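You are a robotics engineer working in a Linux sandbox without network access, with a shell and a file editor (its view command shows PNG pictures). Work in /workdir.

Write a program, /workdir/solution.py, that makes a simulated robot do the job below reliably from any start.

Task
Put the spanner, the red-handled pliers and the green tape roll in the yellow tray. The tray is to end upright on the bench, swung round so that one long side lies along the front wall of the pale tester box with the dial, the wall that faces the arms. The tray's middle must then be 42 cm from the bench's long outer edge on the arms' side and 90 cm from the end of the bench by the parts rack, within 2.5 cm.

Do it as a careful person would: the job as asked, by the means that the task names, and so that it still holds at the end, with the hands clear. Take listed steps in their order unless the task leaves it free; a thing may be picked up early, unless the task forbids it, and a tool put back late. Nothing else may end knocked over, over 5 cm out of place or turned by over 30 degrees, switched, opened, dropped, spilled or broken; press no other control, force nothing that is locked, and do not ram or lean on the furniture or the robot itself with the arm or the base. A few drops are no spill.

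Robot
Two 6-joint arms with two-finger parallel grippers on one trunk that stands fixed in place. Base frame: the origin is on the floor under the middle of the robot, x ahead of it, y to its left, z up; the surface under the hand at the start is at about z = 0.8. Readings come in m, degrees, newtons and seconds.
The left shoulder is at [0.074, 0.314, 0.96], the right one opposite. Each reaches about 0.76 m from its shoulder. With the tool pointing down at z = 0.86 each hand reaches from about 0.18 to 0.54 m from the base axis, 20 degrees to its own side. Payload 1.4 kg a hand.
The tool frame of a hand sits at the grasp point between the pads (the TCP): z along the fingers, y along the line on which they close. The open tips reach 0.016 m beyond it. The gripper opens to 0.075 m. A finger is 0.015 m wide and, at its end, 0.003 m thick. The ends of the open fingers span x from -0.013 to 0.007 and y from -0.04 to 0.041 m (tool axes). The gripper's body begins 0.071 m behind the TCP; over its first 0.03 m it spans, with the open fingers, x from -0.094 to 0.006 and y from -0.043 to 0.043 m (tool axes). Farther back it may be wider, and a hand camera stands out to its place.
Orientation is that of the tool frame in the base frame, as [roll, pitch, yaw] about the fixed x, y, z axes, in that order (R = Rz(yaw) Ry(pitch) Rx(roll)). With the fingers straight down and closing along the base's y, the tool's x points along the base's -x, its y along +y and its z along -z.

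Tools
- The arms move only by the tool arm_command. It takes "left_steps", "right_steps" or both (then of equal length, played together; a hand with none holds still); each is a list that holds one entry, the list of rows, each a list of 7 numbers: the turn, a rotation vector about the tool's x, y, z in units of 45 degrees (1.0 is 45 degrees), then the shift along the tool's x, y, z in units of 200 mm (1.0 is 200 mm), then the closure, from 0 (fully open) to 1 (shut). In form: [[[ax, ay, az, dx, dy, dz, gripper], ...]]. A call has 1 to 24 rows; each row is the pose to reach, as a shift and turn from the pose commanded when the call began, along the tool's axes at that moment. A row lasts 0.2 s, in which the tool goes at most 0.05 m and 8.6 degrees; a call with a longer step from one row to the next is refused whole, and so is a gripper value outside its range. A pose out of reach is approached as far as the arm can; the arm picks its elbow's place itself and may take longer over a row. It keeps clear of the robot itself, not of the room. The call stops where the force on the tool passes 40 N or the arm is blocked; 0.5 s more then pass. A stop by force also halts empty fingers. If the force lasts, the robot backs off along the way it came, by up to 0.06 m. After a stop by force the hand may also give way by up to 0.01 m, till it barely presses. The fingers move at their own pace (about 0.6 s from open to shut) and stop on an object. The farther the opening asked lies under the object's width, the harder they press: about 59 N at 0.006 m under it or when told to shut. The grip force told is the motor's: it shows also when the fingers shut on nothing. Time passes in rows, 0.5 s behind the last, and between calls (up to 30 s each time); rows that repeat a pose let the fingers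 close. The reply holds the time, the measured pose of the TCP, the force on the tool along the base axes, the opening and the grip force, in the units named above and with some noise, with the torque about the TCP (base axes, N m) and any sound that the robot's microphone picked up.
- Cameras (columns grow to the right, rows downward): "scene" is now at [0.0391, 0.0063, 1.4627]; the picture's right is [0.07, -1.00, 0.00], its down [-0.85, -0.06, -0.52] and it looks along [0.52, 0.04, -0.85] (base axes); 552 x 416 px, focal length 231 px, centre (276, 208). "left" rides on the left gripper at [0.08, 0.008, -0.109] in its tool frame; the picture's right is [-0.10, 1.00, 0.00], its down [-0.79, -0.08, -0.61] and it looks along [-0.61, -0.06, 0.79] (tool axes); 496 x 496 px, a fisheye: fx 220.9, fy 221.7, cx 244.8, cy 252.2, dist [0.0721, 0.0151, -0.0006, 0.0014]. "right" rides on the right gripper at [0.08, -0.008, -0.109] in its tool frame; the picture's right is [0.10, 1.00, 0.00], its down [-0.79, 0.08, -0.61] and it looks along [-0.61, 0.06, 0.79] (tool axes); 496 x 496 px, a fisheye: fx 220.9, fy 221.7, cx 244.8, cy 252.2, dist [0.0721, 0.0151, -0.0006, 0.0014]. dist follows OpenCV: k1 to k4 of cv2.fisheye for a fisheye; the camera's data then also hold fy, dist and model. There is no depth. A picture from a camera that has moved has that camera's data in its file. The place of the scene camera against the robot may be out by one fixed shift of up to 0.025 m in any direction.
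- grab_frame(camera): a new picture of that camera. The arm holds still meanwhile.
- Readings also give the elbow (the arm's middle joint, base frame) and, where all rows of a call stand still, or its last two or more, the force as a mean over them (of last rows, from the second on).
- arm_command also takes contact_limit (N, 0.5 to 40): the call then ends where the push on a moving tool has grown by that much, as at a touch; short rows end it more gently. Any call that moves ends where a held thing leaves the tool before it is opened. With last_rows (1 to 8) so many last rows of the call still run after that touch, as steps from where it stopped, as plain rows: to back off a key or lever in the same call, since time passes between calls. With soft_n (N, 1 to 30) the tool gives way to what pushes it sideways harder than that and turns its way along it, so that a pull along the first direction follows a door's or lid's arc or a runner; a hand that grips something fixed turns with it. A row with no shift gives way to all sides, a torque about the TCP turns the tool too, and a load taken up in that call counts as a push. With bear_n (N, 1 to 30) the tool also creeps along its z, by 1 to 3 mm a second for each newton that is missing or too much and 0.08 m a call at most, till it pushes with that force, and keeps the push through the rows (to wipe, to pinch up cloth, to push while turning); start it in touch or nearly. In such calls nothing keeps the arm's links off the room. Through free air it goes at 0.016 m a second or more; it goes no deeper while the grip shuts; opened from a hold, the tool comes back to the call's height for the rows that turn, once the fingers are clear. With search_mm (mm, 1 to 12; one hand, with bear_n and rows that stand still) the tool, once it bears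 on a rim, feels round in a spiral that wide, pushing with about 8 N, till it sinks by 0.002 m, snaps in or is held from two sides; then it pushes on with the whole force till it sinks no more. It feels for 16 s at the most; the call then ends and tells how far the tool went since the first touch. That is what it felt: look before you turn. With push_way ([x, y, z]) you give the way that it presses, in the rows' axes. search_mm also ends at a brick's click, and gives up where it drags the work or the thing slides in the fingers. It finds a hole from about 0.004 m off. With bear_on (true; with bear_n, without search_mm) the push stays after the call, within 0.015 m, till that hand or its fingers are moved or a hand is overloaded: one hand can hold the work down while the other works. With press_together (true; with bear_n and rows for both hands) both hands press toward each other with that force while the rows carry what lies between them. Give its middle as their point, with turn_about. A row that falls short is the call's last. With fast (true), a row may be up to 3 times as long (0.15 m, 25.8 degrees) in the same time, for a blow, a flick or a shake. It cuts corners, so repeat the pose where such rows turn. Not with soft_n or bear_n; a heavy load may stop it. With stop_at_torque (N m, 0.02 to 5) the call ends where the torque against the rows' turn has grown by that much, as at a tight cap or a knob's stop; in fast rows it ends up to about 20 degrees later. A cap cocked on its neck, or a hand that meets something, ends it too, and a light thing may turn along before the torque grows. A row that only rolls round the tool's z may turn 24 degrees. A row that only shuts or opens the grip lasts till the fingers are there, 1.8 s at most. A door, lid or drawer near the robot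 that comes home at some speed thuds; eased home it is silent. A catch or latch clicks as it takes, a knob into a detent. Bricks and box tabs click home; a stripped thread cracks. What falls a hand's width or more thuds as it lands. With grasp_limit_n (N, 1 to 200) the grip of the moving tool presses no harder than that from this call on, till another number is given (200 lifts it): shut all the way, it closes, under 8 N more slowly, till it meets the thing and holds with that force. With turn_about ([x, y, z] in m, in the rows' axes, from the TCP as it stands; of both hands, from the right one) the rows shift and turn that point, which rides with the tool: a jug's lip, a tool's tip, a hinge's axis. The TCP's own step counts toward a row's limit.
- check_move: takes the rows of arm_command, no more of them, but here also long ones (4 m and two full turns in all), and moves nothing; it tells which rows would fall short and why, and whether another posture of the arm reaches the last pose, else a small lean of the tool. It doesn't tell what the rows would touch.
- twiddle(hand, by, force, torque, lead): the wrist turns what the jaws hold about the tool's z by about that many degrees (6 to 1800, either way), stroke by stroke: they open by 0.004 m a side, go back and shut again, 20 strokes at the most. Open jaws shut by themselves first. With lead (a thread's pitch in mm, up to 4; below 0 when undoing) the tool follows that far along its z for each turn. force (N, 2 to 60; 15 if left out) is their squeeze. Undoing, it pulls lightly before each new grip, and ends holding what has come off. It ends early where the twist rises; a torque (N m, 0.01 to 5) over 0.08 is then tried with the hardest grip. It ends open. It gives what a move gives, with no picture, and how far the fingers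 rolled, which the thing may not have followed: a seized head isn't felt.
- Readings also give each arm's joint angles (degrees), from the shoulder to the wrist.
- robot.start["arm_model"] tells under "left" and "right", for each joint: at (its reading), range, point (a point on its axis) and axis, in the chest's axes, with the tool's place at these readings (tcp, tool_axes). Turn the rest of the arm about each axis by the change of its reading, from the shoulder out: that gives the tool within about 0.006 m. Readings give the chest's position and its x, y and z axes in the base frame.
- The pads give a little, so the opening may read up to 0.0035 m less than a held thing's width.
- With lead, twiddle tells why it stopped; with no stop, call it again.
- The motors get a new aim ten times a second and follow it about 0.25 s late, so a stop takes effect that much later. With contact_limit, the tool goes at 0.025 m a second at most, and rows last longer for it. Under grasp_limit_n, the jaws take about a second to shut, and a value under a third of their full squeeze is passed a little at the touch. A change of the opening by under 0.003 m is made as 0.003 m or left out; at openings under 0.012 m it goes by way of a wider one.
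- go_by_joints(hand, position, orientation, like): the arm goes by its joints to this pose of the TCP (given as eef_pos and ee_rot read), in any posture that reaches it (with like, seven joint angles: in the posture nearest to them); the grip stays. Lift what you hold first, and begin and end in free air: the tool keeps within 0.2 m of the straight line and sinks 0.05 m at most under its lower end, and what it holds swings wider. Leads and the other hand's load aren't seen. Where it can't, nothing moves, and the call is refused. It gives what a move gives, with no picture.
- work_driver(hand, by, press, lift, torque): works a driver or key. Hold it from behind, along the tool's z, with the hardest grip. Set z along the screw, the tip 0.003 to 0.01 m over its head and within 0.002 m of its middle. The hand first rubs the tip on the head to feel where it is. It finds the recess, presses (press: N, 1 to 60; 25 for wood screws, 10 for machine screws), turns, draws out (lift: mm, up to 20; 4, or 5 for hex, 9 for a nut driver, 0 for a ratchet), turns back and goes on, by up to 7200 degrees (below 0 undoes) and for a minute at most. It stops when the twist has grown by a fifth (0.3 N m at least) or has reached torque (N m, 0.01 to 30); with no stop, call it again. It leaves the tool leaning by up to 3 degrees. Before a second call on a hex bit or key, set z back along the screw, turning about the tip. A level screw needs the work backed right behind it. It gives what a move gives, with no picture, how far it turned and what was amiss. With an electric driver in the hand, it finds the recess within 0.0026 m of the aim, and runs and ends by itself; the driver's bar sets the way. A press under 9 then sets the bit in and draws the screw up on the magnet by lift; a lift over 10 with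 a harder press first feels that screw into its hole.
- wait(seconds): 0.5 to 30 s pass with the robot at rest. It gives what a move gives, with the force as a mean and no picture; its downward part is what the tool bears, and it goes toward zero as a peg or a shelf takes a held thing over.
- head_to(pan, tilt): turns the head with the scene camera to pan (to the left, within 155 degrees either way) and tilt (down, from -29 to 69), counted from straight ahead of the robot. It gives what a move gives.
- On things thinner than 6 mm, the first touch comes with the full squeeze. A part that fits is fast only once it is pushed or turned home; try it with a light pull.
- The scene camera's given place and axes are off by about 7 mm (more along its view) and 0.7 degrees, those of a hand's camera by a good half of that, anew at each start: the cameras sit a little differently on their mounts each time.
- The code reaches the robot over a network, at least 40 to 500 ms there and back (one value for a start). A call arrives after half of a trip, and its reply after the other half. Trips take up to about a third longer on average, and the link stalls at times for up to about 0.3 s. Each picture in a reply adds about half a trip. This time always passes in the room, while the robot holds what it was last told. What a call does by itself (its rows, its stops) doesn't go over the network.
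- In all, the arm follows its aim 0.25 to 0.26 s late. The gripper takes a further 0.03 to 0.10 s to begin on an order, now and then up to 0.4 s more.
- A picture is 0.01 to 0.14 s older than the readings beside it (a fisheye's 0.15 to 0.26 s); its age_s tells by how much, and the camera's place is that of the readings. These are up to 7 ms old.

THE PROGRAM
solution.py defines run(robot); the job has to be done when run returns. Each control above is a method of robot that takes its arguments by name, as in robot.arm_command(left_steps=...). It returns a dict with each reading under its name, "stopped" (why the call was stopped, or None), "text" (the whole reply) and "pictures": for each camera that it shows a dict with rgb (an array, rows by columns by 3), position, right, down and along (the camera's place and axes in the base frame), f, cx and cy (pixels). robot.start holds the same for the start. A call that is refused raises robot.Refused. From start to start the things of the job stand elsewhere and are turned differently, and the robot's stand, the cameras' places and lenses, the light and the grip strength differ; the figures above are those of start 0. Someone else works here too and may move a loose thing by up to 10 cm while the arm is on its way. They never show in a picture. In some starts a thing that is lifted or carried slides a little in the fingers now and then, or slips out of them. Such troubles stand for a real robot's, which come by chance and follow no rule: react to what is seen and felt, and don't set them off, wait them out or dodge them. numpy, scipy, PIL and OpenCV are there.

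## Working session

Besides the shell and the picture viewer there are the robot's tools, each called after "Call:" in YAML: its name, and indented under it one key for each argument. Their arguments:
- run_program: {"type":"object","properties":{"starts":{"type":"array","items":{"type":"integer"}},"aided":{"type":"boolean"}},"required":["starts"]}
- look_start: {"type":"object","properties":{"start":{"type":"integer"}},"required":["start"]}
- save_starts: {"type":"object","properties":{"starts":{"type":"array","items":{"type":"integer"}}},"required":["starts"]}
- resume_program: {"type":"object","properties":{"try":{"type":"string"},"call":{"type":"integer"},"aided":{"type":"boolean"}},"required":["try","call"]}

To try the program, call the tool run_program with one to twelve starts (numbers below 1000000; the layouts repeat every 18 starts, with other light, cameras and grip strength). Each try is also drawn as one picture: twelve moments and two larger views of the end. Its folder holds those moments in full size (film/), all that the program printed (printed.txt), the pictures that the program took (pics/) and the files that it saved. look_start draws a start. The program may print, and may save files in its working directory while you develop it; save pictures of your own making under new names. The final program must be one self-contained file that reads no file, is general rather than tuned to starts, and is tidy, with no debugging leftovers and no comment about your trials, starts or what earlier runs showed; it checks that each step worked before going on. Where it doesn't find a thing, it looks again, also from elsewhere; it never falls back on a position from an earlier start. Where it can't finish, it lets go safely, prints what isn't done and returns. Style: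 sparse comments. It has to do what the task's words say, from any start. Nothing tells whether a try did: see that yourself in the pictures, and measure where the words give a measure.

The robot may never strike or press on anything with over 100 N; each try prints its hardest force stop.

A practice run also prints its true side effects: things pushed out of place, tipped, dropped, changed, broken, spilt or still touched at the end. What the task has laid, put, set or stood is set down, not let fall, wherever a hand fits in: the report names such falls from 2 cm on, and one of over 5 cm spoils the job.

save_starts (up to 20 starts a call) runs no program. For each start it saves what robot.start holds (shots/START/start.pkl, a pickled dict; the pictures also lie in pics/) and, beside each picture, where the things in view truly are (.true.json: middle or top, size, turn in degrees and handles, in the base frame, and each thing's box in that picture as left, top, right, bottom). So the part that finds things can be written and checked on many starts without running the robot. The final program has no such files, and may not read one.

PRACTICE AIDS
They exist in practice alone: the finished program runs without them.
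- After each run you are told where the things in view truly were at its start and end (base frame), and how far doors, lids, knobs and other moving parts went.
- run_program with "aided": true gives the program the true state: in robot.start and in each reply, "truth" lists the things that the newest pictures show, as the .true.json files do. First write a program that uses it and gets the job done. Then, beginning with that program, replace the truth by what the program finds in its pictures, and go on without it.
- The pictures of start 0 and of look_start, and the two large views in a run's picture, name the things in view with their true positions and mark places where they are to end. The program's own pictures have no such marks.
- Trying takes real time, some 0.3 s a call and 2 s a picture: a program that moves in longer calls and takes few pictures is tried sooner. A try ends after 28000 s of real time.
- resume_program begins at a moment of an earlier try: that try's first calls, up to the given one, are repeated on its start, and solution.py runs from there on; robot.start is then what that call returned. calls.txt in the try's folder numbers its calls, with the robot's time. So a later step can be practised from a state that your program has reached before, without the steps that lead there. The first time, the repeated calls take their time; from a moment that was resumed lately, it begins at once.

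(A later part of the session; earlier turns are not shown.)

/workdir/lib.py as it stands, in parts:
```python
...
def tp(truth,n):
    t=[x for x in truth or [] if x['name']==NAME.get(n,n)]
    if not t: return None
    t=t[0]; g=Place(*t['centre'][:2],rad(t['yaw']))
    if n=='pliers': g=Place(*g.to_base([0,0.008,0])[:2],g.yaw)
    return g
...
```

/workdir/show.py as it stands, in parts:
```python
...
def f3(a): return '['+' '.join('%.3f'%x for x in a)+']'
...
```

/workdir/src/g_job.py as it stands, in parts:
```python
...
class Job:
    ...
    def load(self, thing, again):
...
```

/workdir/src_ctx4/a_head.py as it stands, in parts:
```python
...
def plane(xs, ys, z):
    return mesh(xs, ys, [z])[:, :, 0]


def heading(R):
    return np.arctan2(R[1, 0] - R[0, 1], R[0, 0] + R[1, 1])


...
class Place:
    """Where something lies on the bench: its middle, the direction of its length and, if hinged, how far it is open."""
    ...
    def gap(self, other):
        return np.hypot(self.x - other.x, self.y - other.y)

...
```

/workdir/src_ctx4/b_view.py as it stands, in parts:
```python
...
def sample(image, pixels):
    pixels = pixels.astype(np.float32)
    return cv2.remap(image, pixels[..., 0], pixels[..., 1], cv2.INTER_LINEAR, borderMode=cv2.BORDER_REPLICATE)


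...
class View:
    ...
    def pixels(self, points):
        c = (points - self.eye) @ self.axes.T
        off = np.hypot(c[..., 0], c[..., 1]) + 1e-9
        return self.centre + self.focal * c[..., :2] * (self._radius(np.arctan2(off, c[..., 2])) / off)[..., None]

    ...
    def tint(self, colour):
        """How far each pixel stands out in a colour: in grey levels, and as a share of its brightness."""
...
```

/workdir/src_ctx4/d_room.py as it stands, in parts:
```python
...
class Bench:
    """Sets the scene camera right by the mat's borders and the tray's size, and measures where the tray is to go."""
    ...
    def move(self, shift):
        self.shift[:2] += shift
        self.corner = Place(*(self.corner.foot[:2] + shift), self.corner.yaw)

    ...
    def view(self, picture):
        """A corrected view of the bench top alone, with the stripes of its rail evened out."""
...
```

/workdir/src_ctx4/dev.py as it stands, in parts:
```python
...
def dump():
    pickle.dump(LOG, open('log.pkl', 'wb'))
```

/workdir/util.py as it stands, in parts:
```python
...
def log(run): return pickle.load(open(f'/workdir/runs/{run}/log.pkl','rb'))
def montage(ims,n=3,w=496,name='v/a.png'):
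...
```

```bash
cd /workdir && cat src/g_job.py src/dev.py src/x_rail.py
```

```text
# ---------------------------------------------------------------- the job

HEAD_POSES = (12, 52), (17, 48), (8, 55), (22, 52)
PARKED = {"left": folded("left", 70), "right": folded("right", 50)}
LOOKOUTS = ("left", Place(0.44, 0.25)), ("left", Place(0.44, 0.5)), ("right", Place(0.46, -0.16))
TRIES = 8
HIGHEST_PILE = 0.04


def match(view, thing, about, extent, yaws):
    """The best fit of the thing's outline in a hand camera's view: its place, its score and the share borne out."""
    rough, _ = view.search(thing.outlines[::2], Place(*view.onto(about.foot, BENCH_Z)[:2]), (extent, extent), yaws)
    guess, score = max((view.search(thing.outlines, Place(*view.onto(rough.foot, z)[:2], z=z), (0.02, 0.02), rough.yaw + rad([-3, 0, 3]))
                        for z in BENCH_Z + np.arange(-0.008, 0.017, 0.004)), key=lambda found: found[1])
    outline = next(outline for outline in thing.outlines if outline.spread == guess.spread)
    foot, R, support = view.fit(outline, guess, 0.005, 0.004, 0.03)
    note("sight", name=thing.name, foot=foot, R=R, score=score, support=support, extent=extent, eye=view.eye, spread=guess.spread)  #D
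    return Place(*foot[:2], about.yaw if thing is TAPE else heading(R), foot[2], guess.spread), score, support


def locate(view, thing, about, extent):
    """The thing's place in a hand camera's view, or None; it is sought first just where it is expected."""
    if thing is SPANNER:
        view = view.without(ndimage.binary_dilation(view.tint("red")[1] > 0.3, disc(3)))
    found = [match(view, thing, about, 0.025, about.yaw + rad(np.arange(-12, 13, 2)))]
    if found[0][2] < 0.75:
        found.append(match(view, thing, about, extent, thing.yaws))
    place, score, support = max(found, key=lambda each: each[1] + each[2])
    # Less of the outline will do for a clear colour, or just where the thing is expected.
    likely = (score > 0.65 and thing is not SPANNER) or (score > 0.45 and place.gap(about) < 0.03)
    return place if score > 0.4 and support > (0.38 if likely else 0.6) else None


class Job:
    def __init__(self, robot):
        self.robot, self.arms = robot, Arms(robot)
        self.cameras = {hand: HandCamera() for hand in SIDE}
        self.bench = self.room = self.contents = None
        self.held = None  # (thing, where it lay, grasp)
        self.wanted, self.refuted, self.failed = list(THINGS), {}, []
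        self.tray_placed = False

    # ---- looking

    def picture(self, camera):
        reply = self.robot.grab_frame(camera=camera)
        note("shot", cam=camera, pic=reply["pictures"][camera], now=self.arms.now, truth=reply.get("truth"))  #D
        return reply["pictures"][camera]

    def hand_view(self, hand):
        self.arms.now = self.robot.wait(seconds=0.5)
        return self.cameras[hand].view(self.picture(hand), *self.arms.pose(hand), self.arms.width(hand))

    def overlook(self, hand, spot):
        out = unit((spot.foot - shoulder(hand)) * [1, 1, 0])
        q = np.array([lean_to_reach(hand, spot.foot - 0.04 * out + height * UP, grip_axes(np.arctan2(out[1], out[0])))
                      for height in (0.2, 0.25, 0.3)])
        gap = room_round(self.room, hand, *forward(hand, q), hand_spheres(OPEN))
        self.go(hand, q[np.argmax(np.minimum(gap, 0.03))])
        return self.hand_view(hand)

    def survey(self):
        self.tray_placed = False
        self.park()
        self.room = Room(self.bench, self.picture("scene"), self.wanted)
        self.tray_placed = self.tray_error(self.bench.goal) < 0.012

    def track_tray(self):
        """Bring the tray's place up to date while an arm hides part of it; returns how far it has gone."""
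        old = self.room.tray
        view = self.bench.corrected(self.picture("scene"))
        for hand in SIDE:
            view = without_hand(view, *self.arms.pose(hand), self.arms.width(hand))
        foot, R = find_tray(view, old, (0.2, 0.2), old.yaw + rad(np.arange(-40, 41, 4)))
        self.room.tray = Place(*foot[:2], old.yaw + wrap(heading(R) - old.yaw, np.pi))
        return self.tray_error(old)

    def read_tray(self, view):
        """Note what lies in the tray; returns the tray's pose as that hand camera sees it."""
        tray = self.room.tray
        foot, R = find_tray(view, tray, (0.06, 0.06), tray.yaw + rad(np.arange(-8, 9, 2)), 0.012, 0.05)
        self.contents = Contents(view, foot, R)
        return foot, R

    def tick_off(self, hand):
        self.read_tray(self.overlook(hand, self.room.tray))
        self.wanted = [thing for thing in self.wanted if thing not in self.contents.things]

    def calibrate(self, pan, tilt):
        """Level the scene camera by the bench, and shift it till it sees the tray where a hand camera does."""
        self.arms.now = self.robot.head_to(pan=pan, tilt=tilt)
        self.bench = Bench(self.picture("scene"))
        self.survey()
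        for _ in range(4):
            tray = self.room.tray
            view, p = self.overlook("left", tray), self.arms.pose("left")[0]
            self.park()
            if self.track_tray() < 0.008:
                foot, R = self.read_tray(view)
                seen = p + Rotation.from_rotvec(np.cross(R[:, 2], UP)).apply(foot - p)
                note("align", shift=seen - tray.foot, raw=foot - tray.foot)  #D
                self.bench.move((seen - tray.foot)[:2])
                return
        raise Trouble("the tray does not stay still")

    def find(self, thing):
        """Where the scene picture shows the thing; failing that, where a look round with the hands does."""
        place, refuted = self.room.places.pop(thing, None), self.refuted.pop(thing, None)
        if place and not (refuted and refuted.gap(place) < 0.04):
            return place
        for hand, spot in LOOKOUTS:
            view = self.overlook(hand, spot)
            view.clear *= self.bench.inland(view.ground()) > 0
            place = locate(view.without(view.covered(self.room.tray.to_base(TRAY_HULL), 2)), thing, spot, 0.26)
            if place:
                return replace(place, z=BENCH_Z)
        raise Trouble(f"no sight of the {thing.name}")

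    def sight(self, grasp, thing, expected):
        place = locate(self.hand_view(grasp.hand), thing, expected, 0.14)
        if not place:
            self.refuted[thing] = expected
            self.give_up(grasp, f"the hand camera does not show the {thing.name}")
        return place

    # ---- moving

    def fold_up(self):
        """Draw both arms in from their starting poses, the right one by way of the open middle of the bench."""
        goals = {}
        for hand, side in SIDE.items():
            p, R = self.arms.pose(hand)
            up = lean_to_reach(hand, p + 0.08 * UP, R)
            outward = -30 if hand == "right" else np.degrees(up[0])
            goals[hand] = [up, np.r_[rad(outward * side), up[1:]], folded(hand, outward), PARKED[hand]]
        self.check(self.arms.swing(goals))

    @staticmethod
    def check(stopped):
        if stopped:
            raise Trouble(f"a move was stopped: {stopped}")

    def go(self, hand, q, but=None):
        """Take a hand to these joint angles, with the other one parked."""
        for other in SIDE.keys() - {hand}:
            self.park_hand(other)
        self.route(hand, q, but)

    def route(self, hand, q, but=None):
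        spheres = hand_spheres(self.arms.width(hand), load_of(*self.held) if self.held else None)
        self.check(self.arms.swing({hand: plan_route(self.room, hand, self.arms.joints(hand), q, spheres, bool(self.held), but)}))

    def travel(self, pose, height, but=None):
        self.go(pose.hand, lean_to_reach(pose.hand, pose.p + height * UP, pose.R), but)

    def straight(self, hand, p, R, **options):
        return self.arms.line(hand, *forward(hand, lean_to_reach(hand, p, R)), **options)

    def rise(self, hand, height=0.14):
        """Straight up, and again if the soft joints leave the hand short of that height over the bench."""
        top = np.array([*self.arms.pose(hand)[0][:2], BENCH_Z + height])
        for _ in range(3):
            p, R = self.arms.pose(hand)
            if p[2] < top[2] - 0.012:
                self.check(self.straight(hand, top, R, step=0.02))

    def lower(self, pose, touch):
        """Creep down to the pose, or with touch till the hand bears on something; returns how far over the pose it is."""
        hand = pose.hand
        for _ in range(12):
            p, R = self.arms.pose(hand)
            over = p[2] - pose.p[2]
            if over < (-0.03 if touch else 0.02):
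                break
            count = int(np.clip((over - (0 if touch else 0.008)) / CREEP, 4, 14))
            if over > 0.012:
                aim, axes = forward(hand, lean_to_reach(hand, pose.p + max(over - count * CREEP, 0) * UP, pose.R))
                stopped = self.arms.creep(hand, count, (aim - p) * [1, 1, 0], axes)
            else:
                stopped = self.arms.creep(hand, count, np.zeros(3), R)
            if stopped or p[2] - self.arms.pose(hand)[0][2] < 0.003:
                return self.arms.pose(hand)[0][2] - pose.p[2]
        if not touch:
            self.check(self.straight(hand, pose.p, pose.R, step=0.008))
        return self.arms.pose(hand)[0][2] - pose.p[2]

    def park_hand(self, hand):
        if abs(self.arms.joints(hand) - PARKED[hand]).max() > rad(12):
            self.rise(hand, 0.13)
            self.route(hand, PARKED[hand])

    def park(self):
        for hand in SIDE:
            self.park_hand(hand)

    # ---- loading

    def holds(self, hand, thing):
        return 0.5 * thing.width < self.arms.width(hand) < thing.width + 0.012

    def approach(self, thing, place):
        for may_shift in (True, True, False):
            self.room.add(thing, place)
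            grasp = plan_grasp(self.room, thing, place, self.contents, self.failed)
            note("grasp", name=thing.name, grasp=vars(grasp))  #D
            aside = may_shift and plan_shift(self.room, thing, grasp)
            if not aside:
                break
            self.slide_tray(aside)
            self.survey()
        self.arms.grip(grasp.hand, thing.opening)
        self.travel(grasp, 0.11, thing)
        return grasp

    def aim(self, thing):
        """Bring the open fingers close over the thing, looking on the way; returns its place and the grasp."""
        place = self.find(thing)
        grasp = self.approach(thing, place)
        for _ in range(8):
            seen = self.sight(grasp, thing, place)
            if seen.gap(place) > 0.03 or abs(wrap(seen.yaw - place.yaw)) > rad(14) or seen.spread > place.spread + rad(6):
                self.rise(grasp.hand, 0.12)
                self.track_tray()
                place, grasp = seen, self.approach(thing, seen)
                continue
            place, grasp = seen, grasp.carried(place, seen)
            p = self.arms.pose(grasp.hand)[0]
            if p[2] - grasp.p[2] < thing.hover + 0.02 and np.hypot(*(grasp.p - p)[:2]) < 0.005:
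                break
            if self.lower(Pose(grasp.hand, grasp.p + thing.hover * UP, grasp.R), touch=False) > 0.02:
                self.give_up(grasp, f"something is in the way of the {thing.name}")
        return place, grasp

    def give_up(self, grasp, reason):
        self.failed.append(grasp)
        raise Trouble(reason)

    def pick(self, thing):
        """Take the thing up; returns how much too high the hand's place read when it stood on the bench."""
        place, grasp = self.aim(thing)
        hand = grasp.hand
        if self.lower(grasp, touch=True) + min(place.z - BENCH_Z, 0) > 0.01:
            self.give_up(grasp, f"the fingers did not get down beside the {thing.name}")
        seen, _, support = match(self.hand_view(hand), thing, place, 0.12, thing.yaws)
        if support > 0.85 and seen.gap(place) > 0.03:
            self.give_up(grasp, f"the {thing.name} did not stay between the fingers")
        self.arms.grip(hand, 0)
        if not self.holds(hand, thing):
            self.give_up(grasp, f"the fingers missed the {thing.name}")
        p, R = self.arms.pose(hand)
        height = grasp.p[2] - place.z + BENCH_Z
        self.held = thing, Place(place.x, place.y, place.yaw), Pose(hand, np.array([*p[:2], height]), R)
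        self.rise(hand)
        return p[2] - height

    def put(self, misreading):
        thing, place, grasp = self.held
        blocked = []
        for _ in range(5):
            release = plan_release(self.room, thing, place, grasp, self.contents, blocked)
            note("release", name=thing.name, grasp=vars(release))  #D
            self.travel(release, 0.13, thing)
            self.check(self.straight(grasp.hand, release.p + 0.12 * UP, release.R))
            if self.track_tray() > 0.008:
                continue
            down = self.holds(grasp.hand, thing) and self.lower(release, touch=True) - misreading < HIGHEST_PILE
            if not self.holds(grasp.hand, thing):
                raise Trouble(f"the fingers lost the {thing.name}")
            if down and self.track_tray() < 0.02:
                self.let_go()
                return
            blocked.append(release)
            self.rise(grasp.hand)
        self.give_up(grasp, f"the {thing.name} would not go down into the tray")

    def let_go(self):
        hand, self.held = self.held[2].hand, None
        self.arms.grip(hand, self.arms.width(hand) + 0.016)
        self.rise(hand)

    def load(self, thing, again):
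        if again:
            self.tick_off("left")
        if thing in self.wanted:
            misreading = self.pick(thing)
            hand = self.held[2].hand
            self.put(misreading)
            self.tick_off(hand)
        if thing in self.wanted:
            raise Trouble(f"no sight of the {thing.name} in the tray")

    # ---- the tray

    def tray_error(self, target):
        return self.room.tray.gap(target) + 0.15 * abs(wrap(self.room.tray.yaw - target.yaw))

    def slide_tray(self, aside=None):
        """Pinch the tray's wall and slide the tray to its goal, or aside."""
        hand = "right"
        self.arms.grip(hand, 0.06)
        for _ in range(4):
            way = [aside] if aside else plan_slide(self.room.tray, self.bench)
            grip = plan_wall_grip(self.room, way)
            note("wallgrip", grasp=vars(grip))  #D
            self.travel(grip, 0.08)
            self.check(self.straight(hand, grip.p + 0.065 * UP, grip.R))
            if self.track_tray() < 0.008:
                break
        else:
            raise Trouble("the tray does not stay still")
        if self.lower(grip, touch=False) > 0.015 or not 0.001 < self.arms.grip(hand, 0) < 0.009:
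            raise Trouble("the fingers missed the tray's wall")
        self.track_tray()
        for target in way:
            for _ in range(8):
                tray = self.room.tray
                if self.tray_error(target) < (0.005 if target is way[-1] else 0.012):
                    break
                share = min(1, 0.07 / self.tray_error(target), 0.7 if target is way[-1] and tray.gap(target) > 0.02 else 1)
                step = tray.toward(target, share)
                aim = Pose(hand, *self.arms.pose(hand)).carried(tray, step)
                self.check(self.arms.line(hand, aim.p, aim.R, step=0.008))
                self.track_tray()
                note("slide", step=vars(step), tray=vars(self.room.tray))  #D
                if self.tray_error(step) > 0.045:
                    raise Trouble("the tray does not follow the hand")
        self.free_hands()

    # ---- all of it

    def free_hands(self):
        """Lay back what a hand still holds, and get the hands open and off the bench."""
        if self.held and self.holds(self.held[2].hand, self.held[0]):
            thing, _, grasp = self.held
            with suppress(Trouble):
                self.rise(grasp.hand)
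                self.travel(grasp, 0.11, thing)
            with suppress(Trouble):
                self.lower(grasp, touch=True)
                self.let_go()
        self.held = None
        for hand in SIDE:
            with suppress(Trouble):
                if self.arms.closure[hand] == 1:
                    self.arms.grip(hand, self.arms.width(hand) + 0.03)
                self.rise(hand)

    def attempt(self, step, *args):
        try:
            step(*args)
        except Trouble as trouble:
            print(f"Setback: {trouble}.")
            note("trouble", text=str(trouble))  #D
            self.free_hands()
            return False
        return True

    def work(self):
        if not any(self.attempt(self.fold_up) for _ in range(3)):
            return
        if not any(self.attempt(self.calibrate, *head) for head in HEAD_POSES):
            return
        tries = Counter()
        while any(self.attempt(self.survey) for _ in range(3)):
            thing = min((thing for thing in self.wanted if tries[thing] < TRIES), key=lambda thing: tries[thing] // 2, default=None)
            if thing:
                self.attempt(self.load, thing, tries[thing] > 0)
            elif not self.tray_placed and tries["tray"] < TRIES:
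                self.attempt(self.slide_tray)
            else:
                return
            tries[thing or "tray"] += 1


def run(robot):
    job = Job(robot)
    try:  #D
        job.work()  #D
    finally:  #D
        dump()  #D
    job.work()  #F
    for thing in job.wanted:
        print(f"Not done: putting the {thing.name} in the tray.")
    if not job.tray_placed:
        print("Not done: setting the tray along the tester box.")
import pickle, time
LOG = []
def note(tag, **k):
    if 'now' in k:
        k['now'] = {a: b for a, b in k['now'].items() if a not in ('pictures', 'arm_model')}
    k = {a: dict(vars(b)) if type(b).__name__ == 'Place' else b for a, b in k.items()}
    LOG.append(dict(tag=tag, **k))
def dump():
    pickle.dump(LOG, open('log.pkl', 'wb'))


def run(robot):
    job = Job(robot)
    try:
        job.fold_up()
        job.calibrate(12, 52)
        job.wanted = [SPANNER]
        edge = job.bench.corner.x - EDGE_BEYOND_MAT
        targets = [(0.095, 0.42, 88), (0.035, 0.38, 92), (0.06, 0.45, 65), (0.062, 0.36, 90), (0.075, 0.42, 125), None]
        fails = 0
        while targets and fails < 6:
            job.survey()
            if not job.attempt(job.pick, SPANNER):
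                fails += 1
                continue
            thing, place, grasp = job.held
            t = targets.pop(0)
            if t is None:
                job.free_hands()
                break
            options = [grasp.carried(place, Place(edge + t[0], t[1], rad(t[2] + k))) for k in (0, 180)]
            pose = max(options, key=lambda o: inverse(o.hand, o.p, o.R)[1])
            note("lay", target=t, edge=edge)
            try:
                job.travel(pose, 0.11, thing)
                job.lower(pose, touch=True)
                job.let_go()
            except Trouble as e:
                print(e)
                job.free_hands()
    finally:
        dump()
```

```bash
cd /workdir && cat lib.py show.py sights.py t27.py; ls runs | tail -30; cat t36.py
```

```text
from util import *
import time
for f in ('a_head','dev','b_view','c_arm','d_room','e_hand','f_plan','g_job'): exec(open(f'/workdir/src/{f}.py').read())
np.set_printoptions(precision=4,suppress=True,linewidth=200)
NAME={'spanner':'spanner','pliers':'pliers','tape roll':'insulating tape'}
def tp(truth,n):
    t=[x for x in truth or [] if x['name']==NAME.get(n,n)]
    if not t: return None
    t=t[0]; g=Place(*t['centre'][:2],rad(t['yaw']))
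    if n=='pliers': g=Place(*g.to_base([0,0.008,0])[:2],g.yaw)
    return g
def pic(run,n,cam='scene'):
    d=json.load(open(f'/workdir/runs/{run}/pics/{n:03d}_{cam}.json')); d['rgb']=cv2.imread(f'/workdir/runs/{run}/pics/{n:03d}_{cam}.png')[...,::-1].copy(); return d
def draw(v,o,f,R):
    im=gam(v.rgb); im[v.clear==0]//=2
    for u in v.pixels(f+o.seen_from((v.eye-f)@R)[o.weights>0]@R.T):
        if abs(u).max()<600: cv2.circle(im,tuple(np.round(u).astype(int)),0,(0,255,255),-1)
    return im
from lib import *
import sys
def ypr(R):
    M=R@turn(1,-np.pi); y=np.arctan2(-M[0,1],M[1,1]); N=turn(2,-y)@M
    return '(%d %d %d)'%tuple(np.degrees([y,np.arctan2(-N[0,2],N[0,0]),np.arcsin(N[2,1])]).round())
def f3(a): return '['+' '.join('%.3f'%x for x in a)+']'
def show(run,lo=0,hi=9999,moves=True):
    prev=None;T=None;k=-1
    for i,e in enumerate(log(run)):
        t=e['tag']; o=None
        if t=='move':
            n=e['now']
            h=max(SIDE,key=lambda h:(np.abs(np.array(n[h+'_eef_pos'])-prev[h+'_eef_pos']).sum()+abs(n[h+'_width']-prev[h+'_width'])) if prev else 0); prev=n
            x=[l for l in n['text'].split('\n') if any(w in l for w in('reach','sound','hear','left the','slip'))]
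            if moves or n['stopped'] or x: o='%.0fs %s n%d %s %s w%.4f F%s %s %s %s'%(n['time_s'],h[0],e['n'],f3(n[h+'_eef_pos']),ypr(Rotation.from_euler('xyz',n[h+'_ee_rot'],degrees=True).as_matrix()),n[h+'_width'],np.round(n[h+'_force']).astype(int).tolist(),'B' if 'bear_n' in e['options'] else '',(n['stopped'] or '')[:60],' '.join(x)[:120])
        elif t=='shot':
            T=e['truth']; k+=1
            if moves: o='shot#%d %s'%(k,e['cam'])
        elif t=='tray':
            g=tp(T,'parts tray')
            if moves or e['support']<0.5: o='tray %s %.0f s%.2f q%.2f'%(f3(e['foot']),np.degrees(heading(e['R'])),e['score'],e['support'])+(' true %s %.0f'%(f3(g.foot[:2]),np.degrees(g.yaw)) if g else '')
        elif t=='scene':
            if e['score']>0.33: o='scene %s %s %.0f s%.2f'%(e['name'],f3(list(e['place'].values())[:2]),np.degrees(e['place']['yaw']),e['score'])
        elif t=='sight':
            g=tp(T,e['name']); o='sight#%d %s %s %.0f s%.2f q%.2f e%.2f'%(k,e['name'],f3(e['foot']),np.degrees(heading(e['R'])),e['score'],e['support'],e['extent'])+(' sp%.0f'%np.degrees(e['spread']) if e.get('spread') else '')+(' true %s %.0f'%(f3(g.foot[:2]),np.degrees(g.yaw)) if g else '')
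        elif 'grasp' in e:
            g=e['grasp']; o='%s %s %s %s c%.1f'%(t.upper(),g['hand'],f3(g['p']),ypr(g['R']),g['cost'])
        else: o=t+' '+' '.join('%s=%s'%(a,f3(b.values()) if isinstance(b,dict) else f3(b) if isinstance(b,np.ndarray) else b) for a,b in e.items() if a!='tag')
        if o and lo<=i<hi: print(i,o)
def shots(run): return [e for e in log(run) if e['tag']=='shot']
if __name__=='__main__':
    a=sys.argv; show(a[1],int(a[2]) if len(a)>2 else 0,int(a[3]) if len(a)>3 else 9999,len(a)<5)
from show import *
def sights(run,idx,n=4,w=400):
    L=log(run); ims=[]
    for i,e in enumerate(L):
        if e['tag']=='shot': s=e
        if i in idx:
            if e['tag']=='shot': ims.append(gam(np.asarray(e['pic']['rgb']),0.8)); continue
            nw=s['now']; h=s['cam']
            v=HandCamera().view(s['pic'],np.array(nw[h+'_eef_pos']),Rotation.from_euler('xyz',nw[h+'_ee_rot'],degrees=True).as_matrix(),nw[h+'_width']); v.eye=e['eye']
            ims.append(draw(v,[t for t in THINGS if t.name==e['name']][0].outlines[int(round(np.degrees(e.get("spread",0))/4))],e['foot'],e['R']))
    montage(ims,min(n,len(ims)),w)
if __name__=='__main__': sights(sys.argv[1],[int(a) for a in sys.argv[2:]],3,496)
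from show import *
import sys
def rebuild(run,i):
    L=log(run); S=[e for e in L if e['tag']=='shot']
    b=Bench(S[0]['pic']); b.move([e for e in L if e['tag']=='align'][0]['shift'][:2])
    return L,b,Room(b,L[i]['pic'],[])
def Q(n,h): return inverse(h,np.array(n[h+'_eef_pos']),Rotation.from_euler('xyz',n[h+'_ee_rot'],degrees=True).as_matrix())[0]
def md(c,P): return np.hypot(np.maximum(np.hypot(P[...,0]-c[0],P[...,1]-c[1])-0.068,0),np.maximum(P[...,2]-1.045,0))
if __name__=='__main__':
    ims=[]
    for run,i in (('017_start32',148),('017_start27',155)):
        L,b,r=rebuild(run,i); c=(0.325,-0.447)
        M=[e['now'] for e in L[i:] if e['tag']=='move']; g=[e for e in L[i:] if e['tag']=='wallgrip'][0]['grasp']
        k=[j for j,n in enumerate(M) if n['right_eef_pos'][2]>0.92 and n['right_eef_pos'][0]>0.55][-1]
        for name,q0,q1,w in (('out',Q(M[0],'right'),lean_to_reach('right',g['p']+0.08*UP,g['R']),0.06),('back',Q(M[k],'right'),PARKED['right'],0.033)):
            sp=hand_spheres(w); ro=plan_route(r,'right',q0,q1,sp,False,None); p,R=forward('right',between([q0,*ro],61)); P=p[:,None]+apply(R,sp[:,:3])
            d=(md(c,P)-sp[:,3]); j=np.unravel_index(d.argmin(),d.shape)
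            print(run,name,'true gap %.3f'%d.min(),'at',P[j].round(3),'sphere',sp[j[1]],'map gap %.3f'%room_round(r,'right',p,R,sp).min(), 'p',p[j[0]].round(3))
        H=(r.distance<0).sum(2)[::-1,::-1]; im=cv2.applyColorMap(np.uint8(np.clip(H*9,0,255)),cv2.COLORMAP_JET)[...,::-1]; im=cv2.resize(im,None,fx=4,fy=4,interpolation=cv2.INTER_NEAREST).copy()
        cv2.circle(im,(int((0.85-c[1])*400),int((1.0-c[0])*400)),26,(255,255,255),1)
        ims+= [gam(np.asarray(L[i]['pic']['rgb']),0.8),im]
    montage(ims,2,620)
023_start73
023_start74
023_start75
023_start77
023_start78
024_start79
024_start80
024_start81
024_start82
024_start84
024_start85
024_start86
024_start87
024_start89
024_start90
024_start91
025_start102
025_start103
025_start104
025_start92
025_start93
025_start95
025_start96
025_start97
025_start98
025_start99
026_start102
026_start80
026_start81
026_start91
from lib import *
import glob,os
rows=[]
for d in sorted(glob.glob('runs/0[12]*')):
    run=os.path.basename(d)
    if not os.path.exists(d+'/log.pkl') or run<'017': continue
    L=log(run); prev=None; first=True
    for i,e in enumerate(L):
        if e['tag']=='grasp': prev=None
        if e['tag']=='sight' and e['extent']<0.03:
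            if prev is not None and (e['support']<0.72 or e['score']<0.55):
                d_=e['foot']-prev['foot']; own=d_@turn(2,heading(prev['R']))
                last=L[i+1]['tag']=='move' and 'bear_n' not in L[i+1]['options'] and L[i+1]['n']==3 or L[i+2]['tag']=='move' and L[i+2]['n']==3 and L[i+1]['tag']=='sight' and 'bear_n' not in L[i+2]['options']
                rows.append((e['name'][:2],run[4:],i,'s%.2f q%.2f along %3.0f across %3.0f z%.3f'%(e['score'],e['support'],own[0]*1e3,own[1]*1e3,e['foot'][2])))
            prev=e if e['support']>0.5 else prev
for r in sorted(rows):
    if r[0]=='sp': print(*r)
```

```bash
cd /workdir && python3 show.py 026_start102 0 140 q 2>&1 | cut -c1-220 | head -120
```

```text
7 scene tape roll [0.404 -0.266] 0 s0.91
8 scene pliers [0.414 0.250] -4 s0.82
9 scene spanner [0.328 0.326] 4 s0.49
18 contents seen=1.0 area=[0.000 0.000 0.000]
19 align shift=[0.013 0.009 -0.002] raw=[0.005 0.020 -0.005]
22 scene spanner [0.220 -0.448] -92 s0.49
23 GRASP right [0.217 -0.479 0.817] (-92 0 14) c20.8
24 shift now_cost=0.1 best_cost=0.7 then=0.5 best=[0.457 -0.005 -1.045 0.800 0.000]
28 sight#5 spanner [0.247 -0.449 0.795] -96 s0.46 q0.24 e0.03 true [0.335 0.332] 2
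29 sight#5 spanner [0.246 -0.543 0.803] 98 s0.49 q0.29 e0.14 true [0.335 0.332] 2
30 trouble text=the hand camera does not show the spanner
35 scene spanner [0.222 -0.432] 88 s0.44
38 sight#7 spanner [0.456 0.251 0.792] 1 s0.30 q0.25 e0.03 true [0.335 0.332] 2
39 sight#7 spanner [0.646 0.468 0.793] -161 s0.46 q0.55 e0.26 true [0.335 0.332] 2
42 sight#8 spanner [0.426 0.462 0.816] 7 s0.21 q0.00 e0.03 true [0.335 0.332] 2
43 sight#8 spanner [0.278 0.760 0.801] -92 s0.47 q0.36 e0.26 true [0.335 0.332] 2
48 sight#9 spanner [0.467 -0.189 0.792] 19 s0.11 q0.07 e0.03 true [0.335 0.332] 2
49 sight#9 spanner [0.329 -0.083 0.812] -90 s0.40 q0.32 e0.26 true [0.335 0.332] 2
50 trouble text=no sight of the spanner
55 scene spanner [0.220 -0.526] 92 s0.53
56 GRASP right [0.218 -0.518 0.818] (-88 24 14) c22.4
57 shift now_cost=0.1 best_cost=0.7 then=0.5 best=[0.457 -0.005 -1.045 0.800 0.000]
61 sight#11 spanner [0.209 -0.505 0.799] 82 s0.35 q0.21 e0.03 true [0.335 0.332] 2
62 sight#11 spanner [0.247 -0.508 0.812] -97 s0.53 q0.29 e0.14 true [0.335 0.332] 2
63 trouble text=the hand camera does not show the spanner
68 scene spanner [0.220 -0.526] 92 s0.54
71 sight#13 spanner [0.453 0.251 0.792] 2 s0.27 q0.24 e0.03 true [0.335 0.332] 2
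72 sight#13 spanner [0.644 0.463 0.800] 22 s0.46 q0.53 e0.26 true [0.335 0.332] 2
75 sight#14 spanner [0.425 0.466 0.816] 3 s0.21 q0.00 e0.03 true [0.335 0.332] 2
76 sight#14 spanner [0.277 0.754 0.805] -92 s0.48 q0.35 e0.26 true [0.335 0.332] 2
81 sight#15 spanner [0.461 -0.197 0.816] 8 s0.17 q0.07 e0.03 true [0.335 0.332] 2
82 sight#15 spanner [0.328 -0.075 0.792] -90 s0.40 q0.32 e0.26 true [0.335 0.332] 2
83 trouble text=no sight of the spanner
88 scene spanner [0.220 -0.526] 92 s0.47
89 GRASP right [0.219 -0.533 0.817] (-88 40 14) c32.7
90 shift now_cost=0.1 best_cost=0.7 then=0.5 best=[0.457 -0.005 -1.045 0.800 0.000]
94 sight#17 spanner [0.215 -0.566 0.800] 86 s0.42 q0.32 e0.03 true [0.335 0.332] 2
95 sight#17 spanner [0.211 -0.612 0.802] -94 s0.60 q0.50 e0.14 true [0.335 0.332] 2
96 trouble text=the hand camera does not show the spanner
100 scene spanner [0.220 -0.460] -92 s0.44
101 GRASP right [0.217 -0.488 0.818] (-92 16 14) c28.0
102 shift now_cost=0.1 best_cost=0.7 then=0.5 best=[0.457 -0.005 -1.045 0.800 0.000]
106 sight#19 spanner [0.208 -0.476 0.794] -87 s0.29 q0.26 e0.03 true [0.335 0.332] 2
107 sight#19 spanner [0.250 -0.513 0.796] 96 s0.49 q0.36 e0.14 true [0.335 0.332] 2
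108 trouble text=the hand camera does not show the spanner
```

```bash
cd /workdir && python3 sights.py 026_start102 21 39 43 49 29 62 && cat util.py
```

```text
Traceback (most recent call last):
  File "/workdir/sights.py", line 12, in <module>
    if __name__=='__main__': sights(sys.argv[1],[int(a) for a in sys.argv[2:]],3,496)
                             ~~~~~~^^^^^^^^^^^^^^^^^^^^^^^^^^^^^^^^^^^^^^^^^^^^^^^^^^
  File "/workdir/sights.py", line 9, in sights
    v=HandCamera().view(s['pic'],np.array(nw[h+'_eef_pos']),Rotation.from_euler('xyz',nw[h+'_ee_rot'],degrees=True).as_matrix(),nw[h+'_width']); v.eye=e['eye']
                                          ~~^^^^^^^^^^^^^^
KeyError: 'scene_eef_pos'
```

View /workdir/v/a.png

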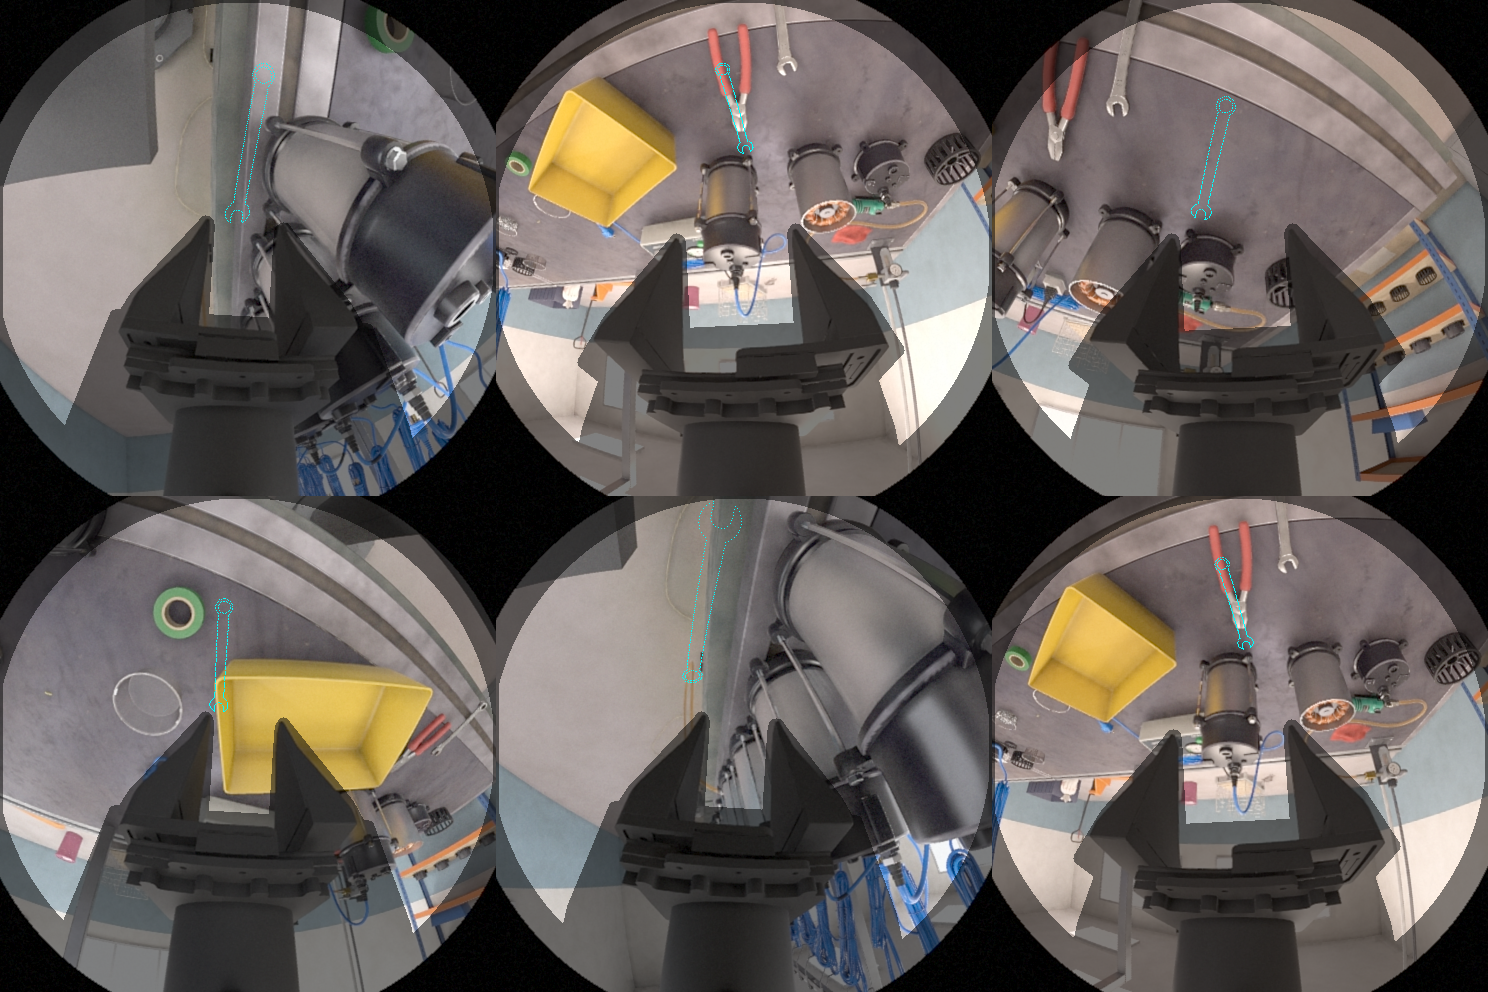

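```bash
cd /workdir && nproc && cat > t37.py <<'EOF'
from show import *
import glob,os,pickle
from multiprocessing import Pool
def collect(run):
    try:
        L=log(run); S=[e for e in L if e['tag']=='shot']
        al=[i for i,e in enumerate(L) if e['tag']=='align']
        if not al or S[0]['cam']!='scene': return []
        b=Bench(S[0]['pic']); b.move(L[al[0]]['shift'][:2])
    except Exception as ex:
        return []
    out=[]
    for i,e in enumerate(L):
        if e['tag']=='shot': s=e
        if e['tag']=='scene' and e['name']=='spanner':
            g=tp(s.get('truth'),'spanner')
            if g is None:
                nxt=[x for x in L[i:] if x['tag']=='sight' and x['name']=='spanner' and x['support']>0.7]
                if not nxt: continue
                g=Place(*nxt[0]['foot'][:2],heading(nxt[0]['R']))
            wanted=[]; j=i
            while L[j]['tag']=='scene': wanted.append(L[j]['name']); j-=1
            out.append(dict(run=run,i=i,pic=s['pic'],bench=vars(b),true=vars(g),wanted=wanted,place=e['place'],score=e['score']))
    return out
if __name__=='__main__':
    runs=[os.path.basename(d) for d in sorted(glob.glob('runs/0[12]*')) if os.path.basename(d)>='017' and os.path.exists(d+'/log.pkl')]
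    with Pool(4) as P: R=sum(P.map(collect,runs),[])
    pickle.dump(R,open('v/sp.pkl','wb')); print(len(R))
    for r in R:
        t=Place(**r['true']); p=Place(**r['place'])
        if t.gap(p)>0.045 or r['score']<0.42: print(r['run'],r['i'],f3([t.x,t.y]),'%.0f'%np.degrees(t.yaw),f3([p.x,p.y]),'%.0f s%.2f'%(np.degrees(p.yaw),r['score']))
EOF
time OMP_NUM_THREADS=1 python3 t37.py; cat util.py
```

```text
2
179
018_start45 24 [0.360 0.351] 17 [0.222 0.448] 88 s0.44
026_start102 22 [0.335 0.332] 2 [0.220 -0.448] -92 s0.49
026_start102 35 [0.335 0.332] 2 [0.222 -0.432] 88 s0.44
026_start102 55 [0.335 0.332] 2 [0.220 -0.526] 92 s0.53
026_start102 68 [0.335 0.332] 2 [0.220 -0.526] 92 s0.54
026_start102 88 [0.335 0.332] 2 [0.220 -0.526] 92 s0.47
026_start102 100 [0.335 0.332] 2 [0.220 -0.460] -92 s0.44
026_start80 54 [0.382 0.418] 89 [0.310 0.656] 84 s0.38
026_start80 67 [0.382 0.418] 89 [0.310 0.654] 84 s0.37
026_start80 102 [0.321 0.378] 93 [0.310 0.666] 84 s0.37
026_start80 114 [0.321 0.378] 93 [0.308 0.650] 84 s0.38
026_start81 60 [0.320 0.436] 88 [0.222 -0.474] -92 s0.41
026_start81 75 [0.320 0.436] 88 [0.222 -0.474] -92 s0.42
026_start81 117 [0.077 0.726] 65 [0.222 -0.474] -92 s0.41
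026_start81 130 [0.077 0.726] 65 [0.222 -0.474] -92 s0.41
026_start81 150 [0.077 0.726] 65 [0.222 -0.474] -92 s0.42
026_start81 162 [0.077 0.726] 65 [0.222 -0.474] -92 s0.41
026_start81 182 [0.077 0.726] 65 [0.222 -0.474] -92 s0.42
026_start91 54 [0.372 0.417] -89 [0.270 0.004] -84 s0.34
026_start91 68 [0.372 0.417] -89 [0.354 0.064] 84 s0.34
026_start91 82 [0.372 0.417] -89 [0.356 0.068] 84 s0.35
import pickle, json, cv2, numpy as np
def load(s): return pickle.load(open(f'/workdir/shots/{s}/start.pkl','rb'))
def truth(s,cam='scene'): return json.load(open(f'/workdir/shots/{s}/pics/000_{cam}.true.json'))['things']
def save(name,rgb,k=1):
    if k!=1: rgb=cv2.resize(rgb,None,fx=k,fy=k,interpolation=cv2.INTER_CUBIC)
    cv2.imwrite(name,rgb[...,::-1] if rgb.ndim==3 else rgb)
def project(p,P):
    P=np.asarray(P,float); d=P-np.asarray(p['position'])
    x,y,z=d@np.asarray(p['right']),d@np.asarray(p['down']),d@np.asarray(p['along'])
    if p.get('model')=='fisheye':
        r=np.hypot(x,y); th=np.arctan2(r,z); k=p['dist']
        td=th*(1+k[0]*th**2+k[1]*th**4+k[2]*th**6+k[3]*th**8)
        s=td/np.maximum(r,1e-9)
        return np.stack([p['cx']+p['f']*x*s,p['cy']+p['fy']*y*s],-1)
    z=np.maximum(z,1e-6)
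    return np.stack([p['cx']+p['f']*x/z,p['cy']+p['f']*y/z],-1)
def top(p,x0,x1,y0,y1,z,res):
    xs=np.arange(x1,x0,-res); ys=np.arange(y1,y0,-res)
    X,Y=np.meshgrid(xs,ys,indexing='ij')
    uv=project(p,np.stack([X,Y,np.full_like(X,z)],-1)).astype(np.float32)
    return cv2.remap(p['rgb'],uv[...,0]-0.5,uv[...,1]-0.5,cv2.INTER_CUBIC)
def grid(im,x0,x1,y0,y1,res,step=0.1):
    im=im.copy()
    for x in np.arange(np.ceil(x0/step)*step,x1,step):
        r=int(round((x1-x)/res)); cv2.line(im,(0,r),(im.shape[1],r),(0,255,255),1); cv2.putText(im,f'{x:.2f}',(2,r-2),0,0.45,(255,255,0),1)
    for y in np.arange(np.ceil(y0/step)*step,y1,step):
        c=int(round((y1-y)/res)); cv2.line(im,(c,0),(c,im.shape[0]),(0,255,255),1); cv2.putText(im,f'{y:.2f}',(c+2,12),0,0.45,(255,255,0),1)
    return im
import glob
LAY=[0,1,2,6,8,9,10,12,13,14,15,16,17]
def log5(s):
    return pickle.load(open(f'/workdir/runs/{"004" if s==16 else "005"}_start{s}/log.pkl','rb'))
def off(s):
    t=[x for x in truth(s) if x['name']=='parts tray'][0]; return np.array([t['centre'][0]-0.52,t['centre'][1]-0.02])
def gam(im,g=0.6): return (255*(im/255.)**g).astype('uint8')
def log(run): return pickle.load(open(f'/workdir/runs/{run}/log.pkl','rb'))
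def montage(ims,n=3,w=496,name='v/a.png'):
    out=[]
    for i in ims:
        i=cv2.resize(i,(w,int(w*i.shape[0]/i.shape[1])),interpolation=cv2.INTER_AREA if w<i.shape[1] else cv2.INTER_CUBIC); out.append(i)
    while len(out)%n: out.append(out[0]*0)
    rows=[]
    for k in range(0,len(out),n):
        h=max(i.shape[0] for i in out[k:k+n]); rows.append(np.hstack([np.pad(i,((0,h-i.shape[0]),(0,0),(0,0))) for i in out[k:k+n]]))
    save(name,np.vstack(rows))
real	1m0.201s
user	1m52.803s
sys	0m2.741s
```

```bash
cd /workdir && cat > t38.py <<'EOF'
from show import *
import pickle
R=pickle.load(open('v/sp.pkl','rb'))
def bench(r):
    b=Bench.__new__(Bench); b.__dict__.update(r['bench']); b.corner=Place(**vars(b.corner)); return b
if __name__=='__main__':
    ims=[]
    for run,i in (('026_start102',22),('018_start45',24),('026_start80',54),('026_start80',102),('026_start81',60),('026_start91',54)):
        r=[r for r in R if r['run']==run and r['i']==i][0]; b=bench(r); v=b.view(r['pic'])
        at=v.pixels(plane(np.arange(0.55,0.18,-0.002),np.arange(0.75,-0.7,-0.002),0.805))
        g=sample(v.tint('pale')[1],at); c=sample(v.rgb,at); cl=sample(v.clear,at)
        g=np.uint8(np.clip(128+g*250,0,255)*(cl>0.5))
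        ims+=[np.hstack([gam(np.clip(c,0,255),0.8),np.dstack([g]*3)])]
    montage(ims,1,1450)
EOF
python3 t38.py
```

```text
(no output)
```

View /workdir/v/a.png

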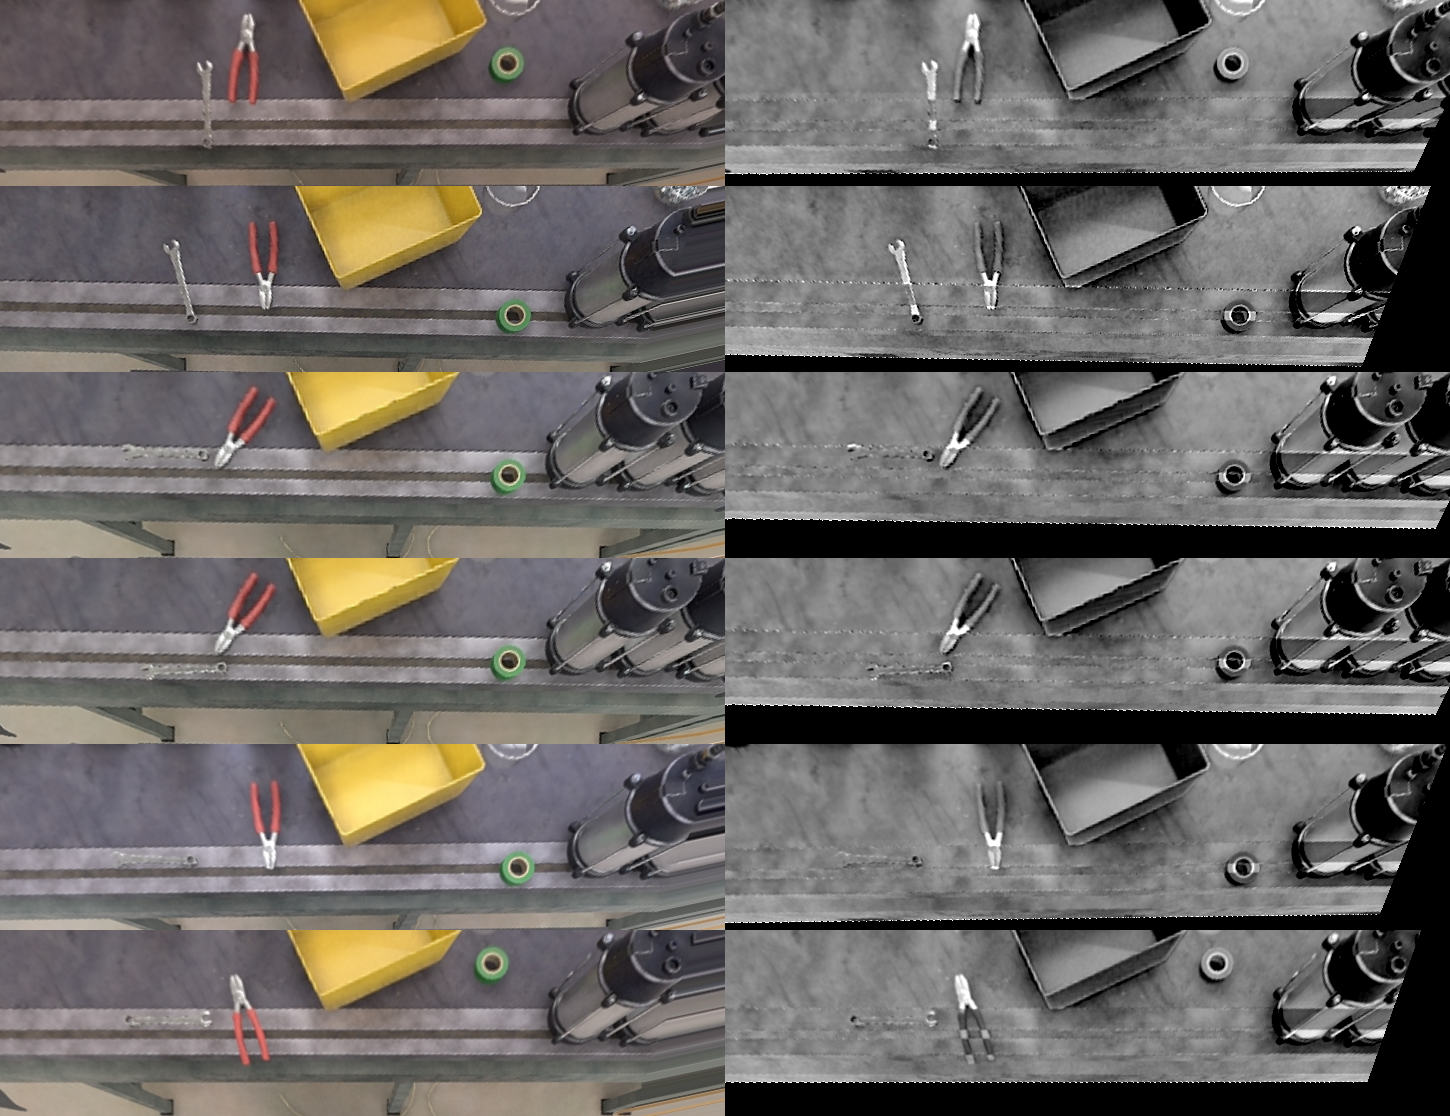

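```bash
cd /workdir && cat > t39.py <<'EOF'
from t38 import *
ims=[]
for run,i in (('026_start102',22),('018_start45',24),('026_start80',54),('026_start80',102),('026_start81',60),('026_start91',54)):
    r=[r for r in R if r['run']==run and r['i']==i][0]; b=bench(r); v=b.view(r['pic'])
    at=v.pixels(plane(np.arange(0.55,0.18,-0.002),np.arange(0.75,-0.7,-0.002),0.805))
    L=np.log(v.rgb+8); cl=sample(v.clear,at); row=[]
    for ch in (L[...,1]-0.5*(L[...,0]+L[...,2]), L[...,1]-L[...,2]):
        g=sample(np.float32(ch),at); g-=np.median(g,1,keepdims=True)
        g=np.uint8(np.clip(128+g*1000,0,255)*(cl>0.5)); row.append(np.dstack([g]*3))
    ims+=[np.hstack(row)]
montage(ims,1,1450)
EOF
python3 t39.py
```

```text
(no output)
```

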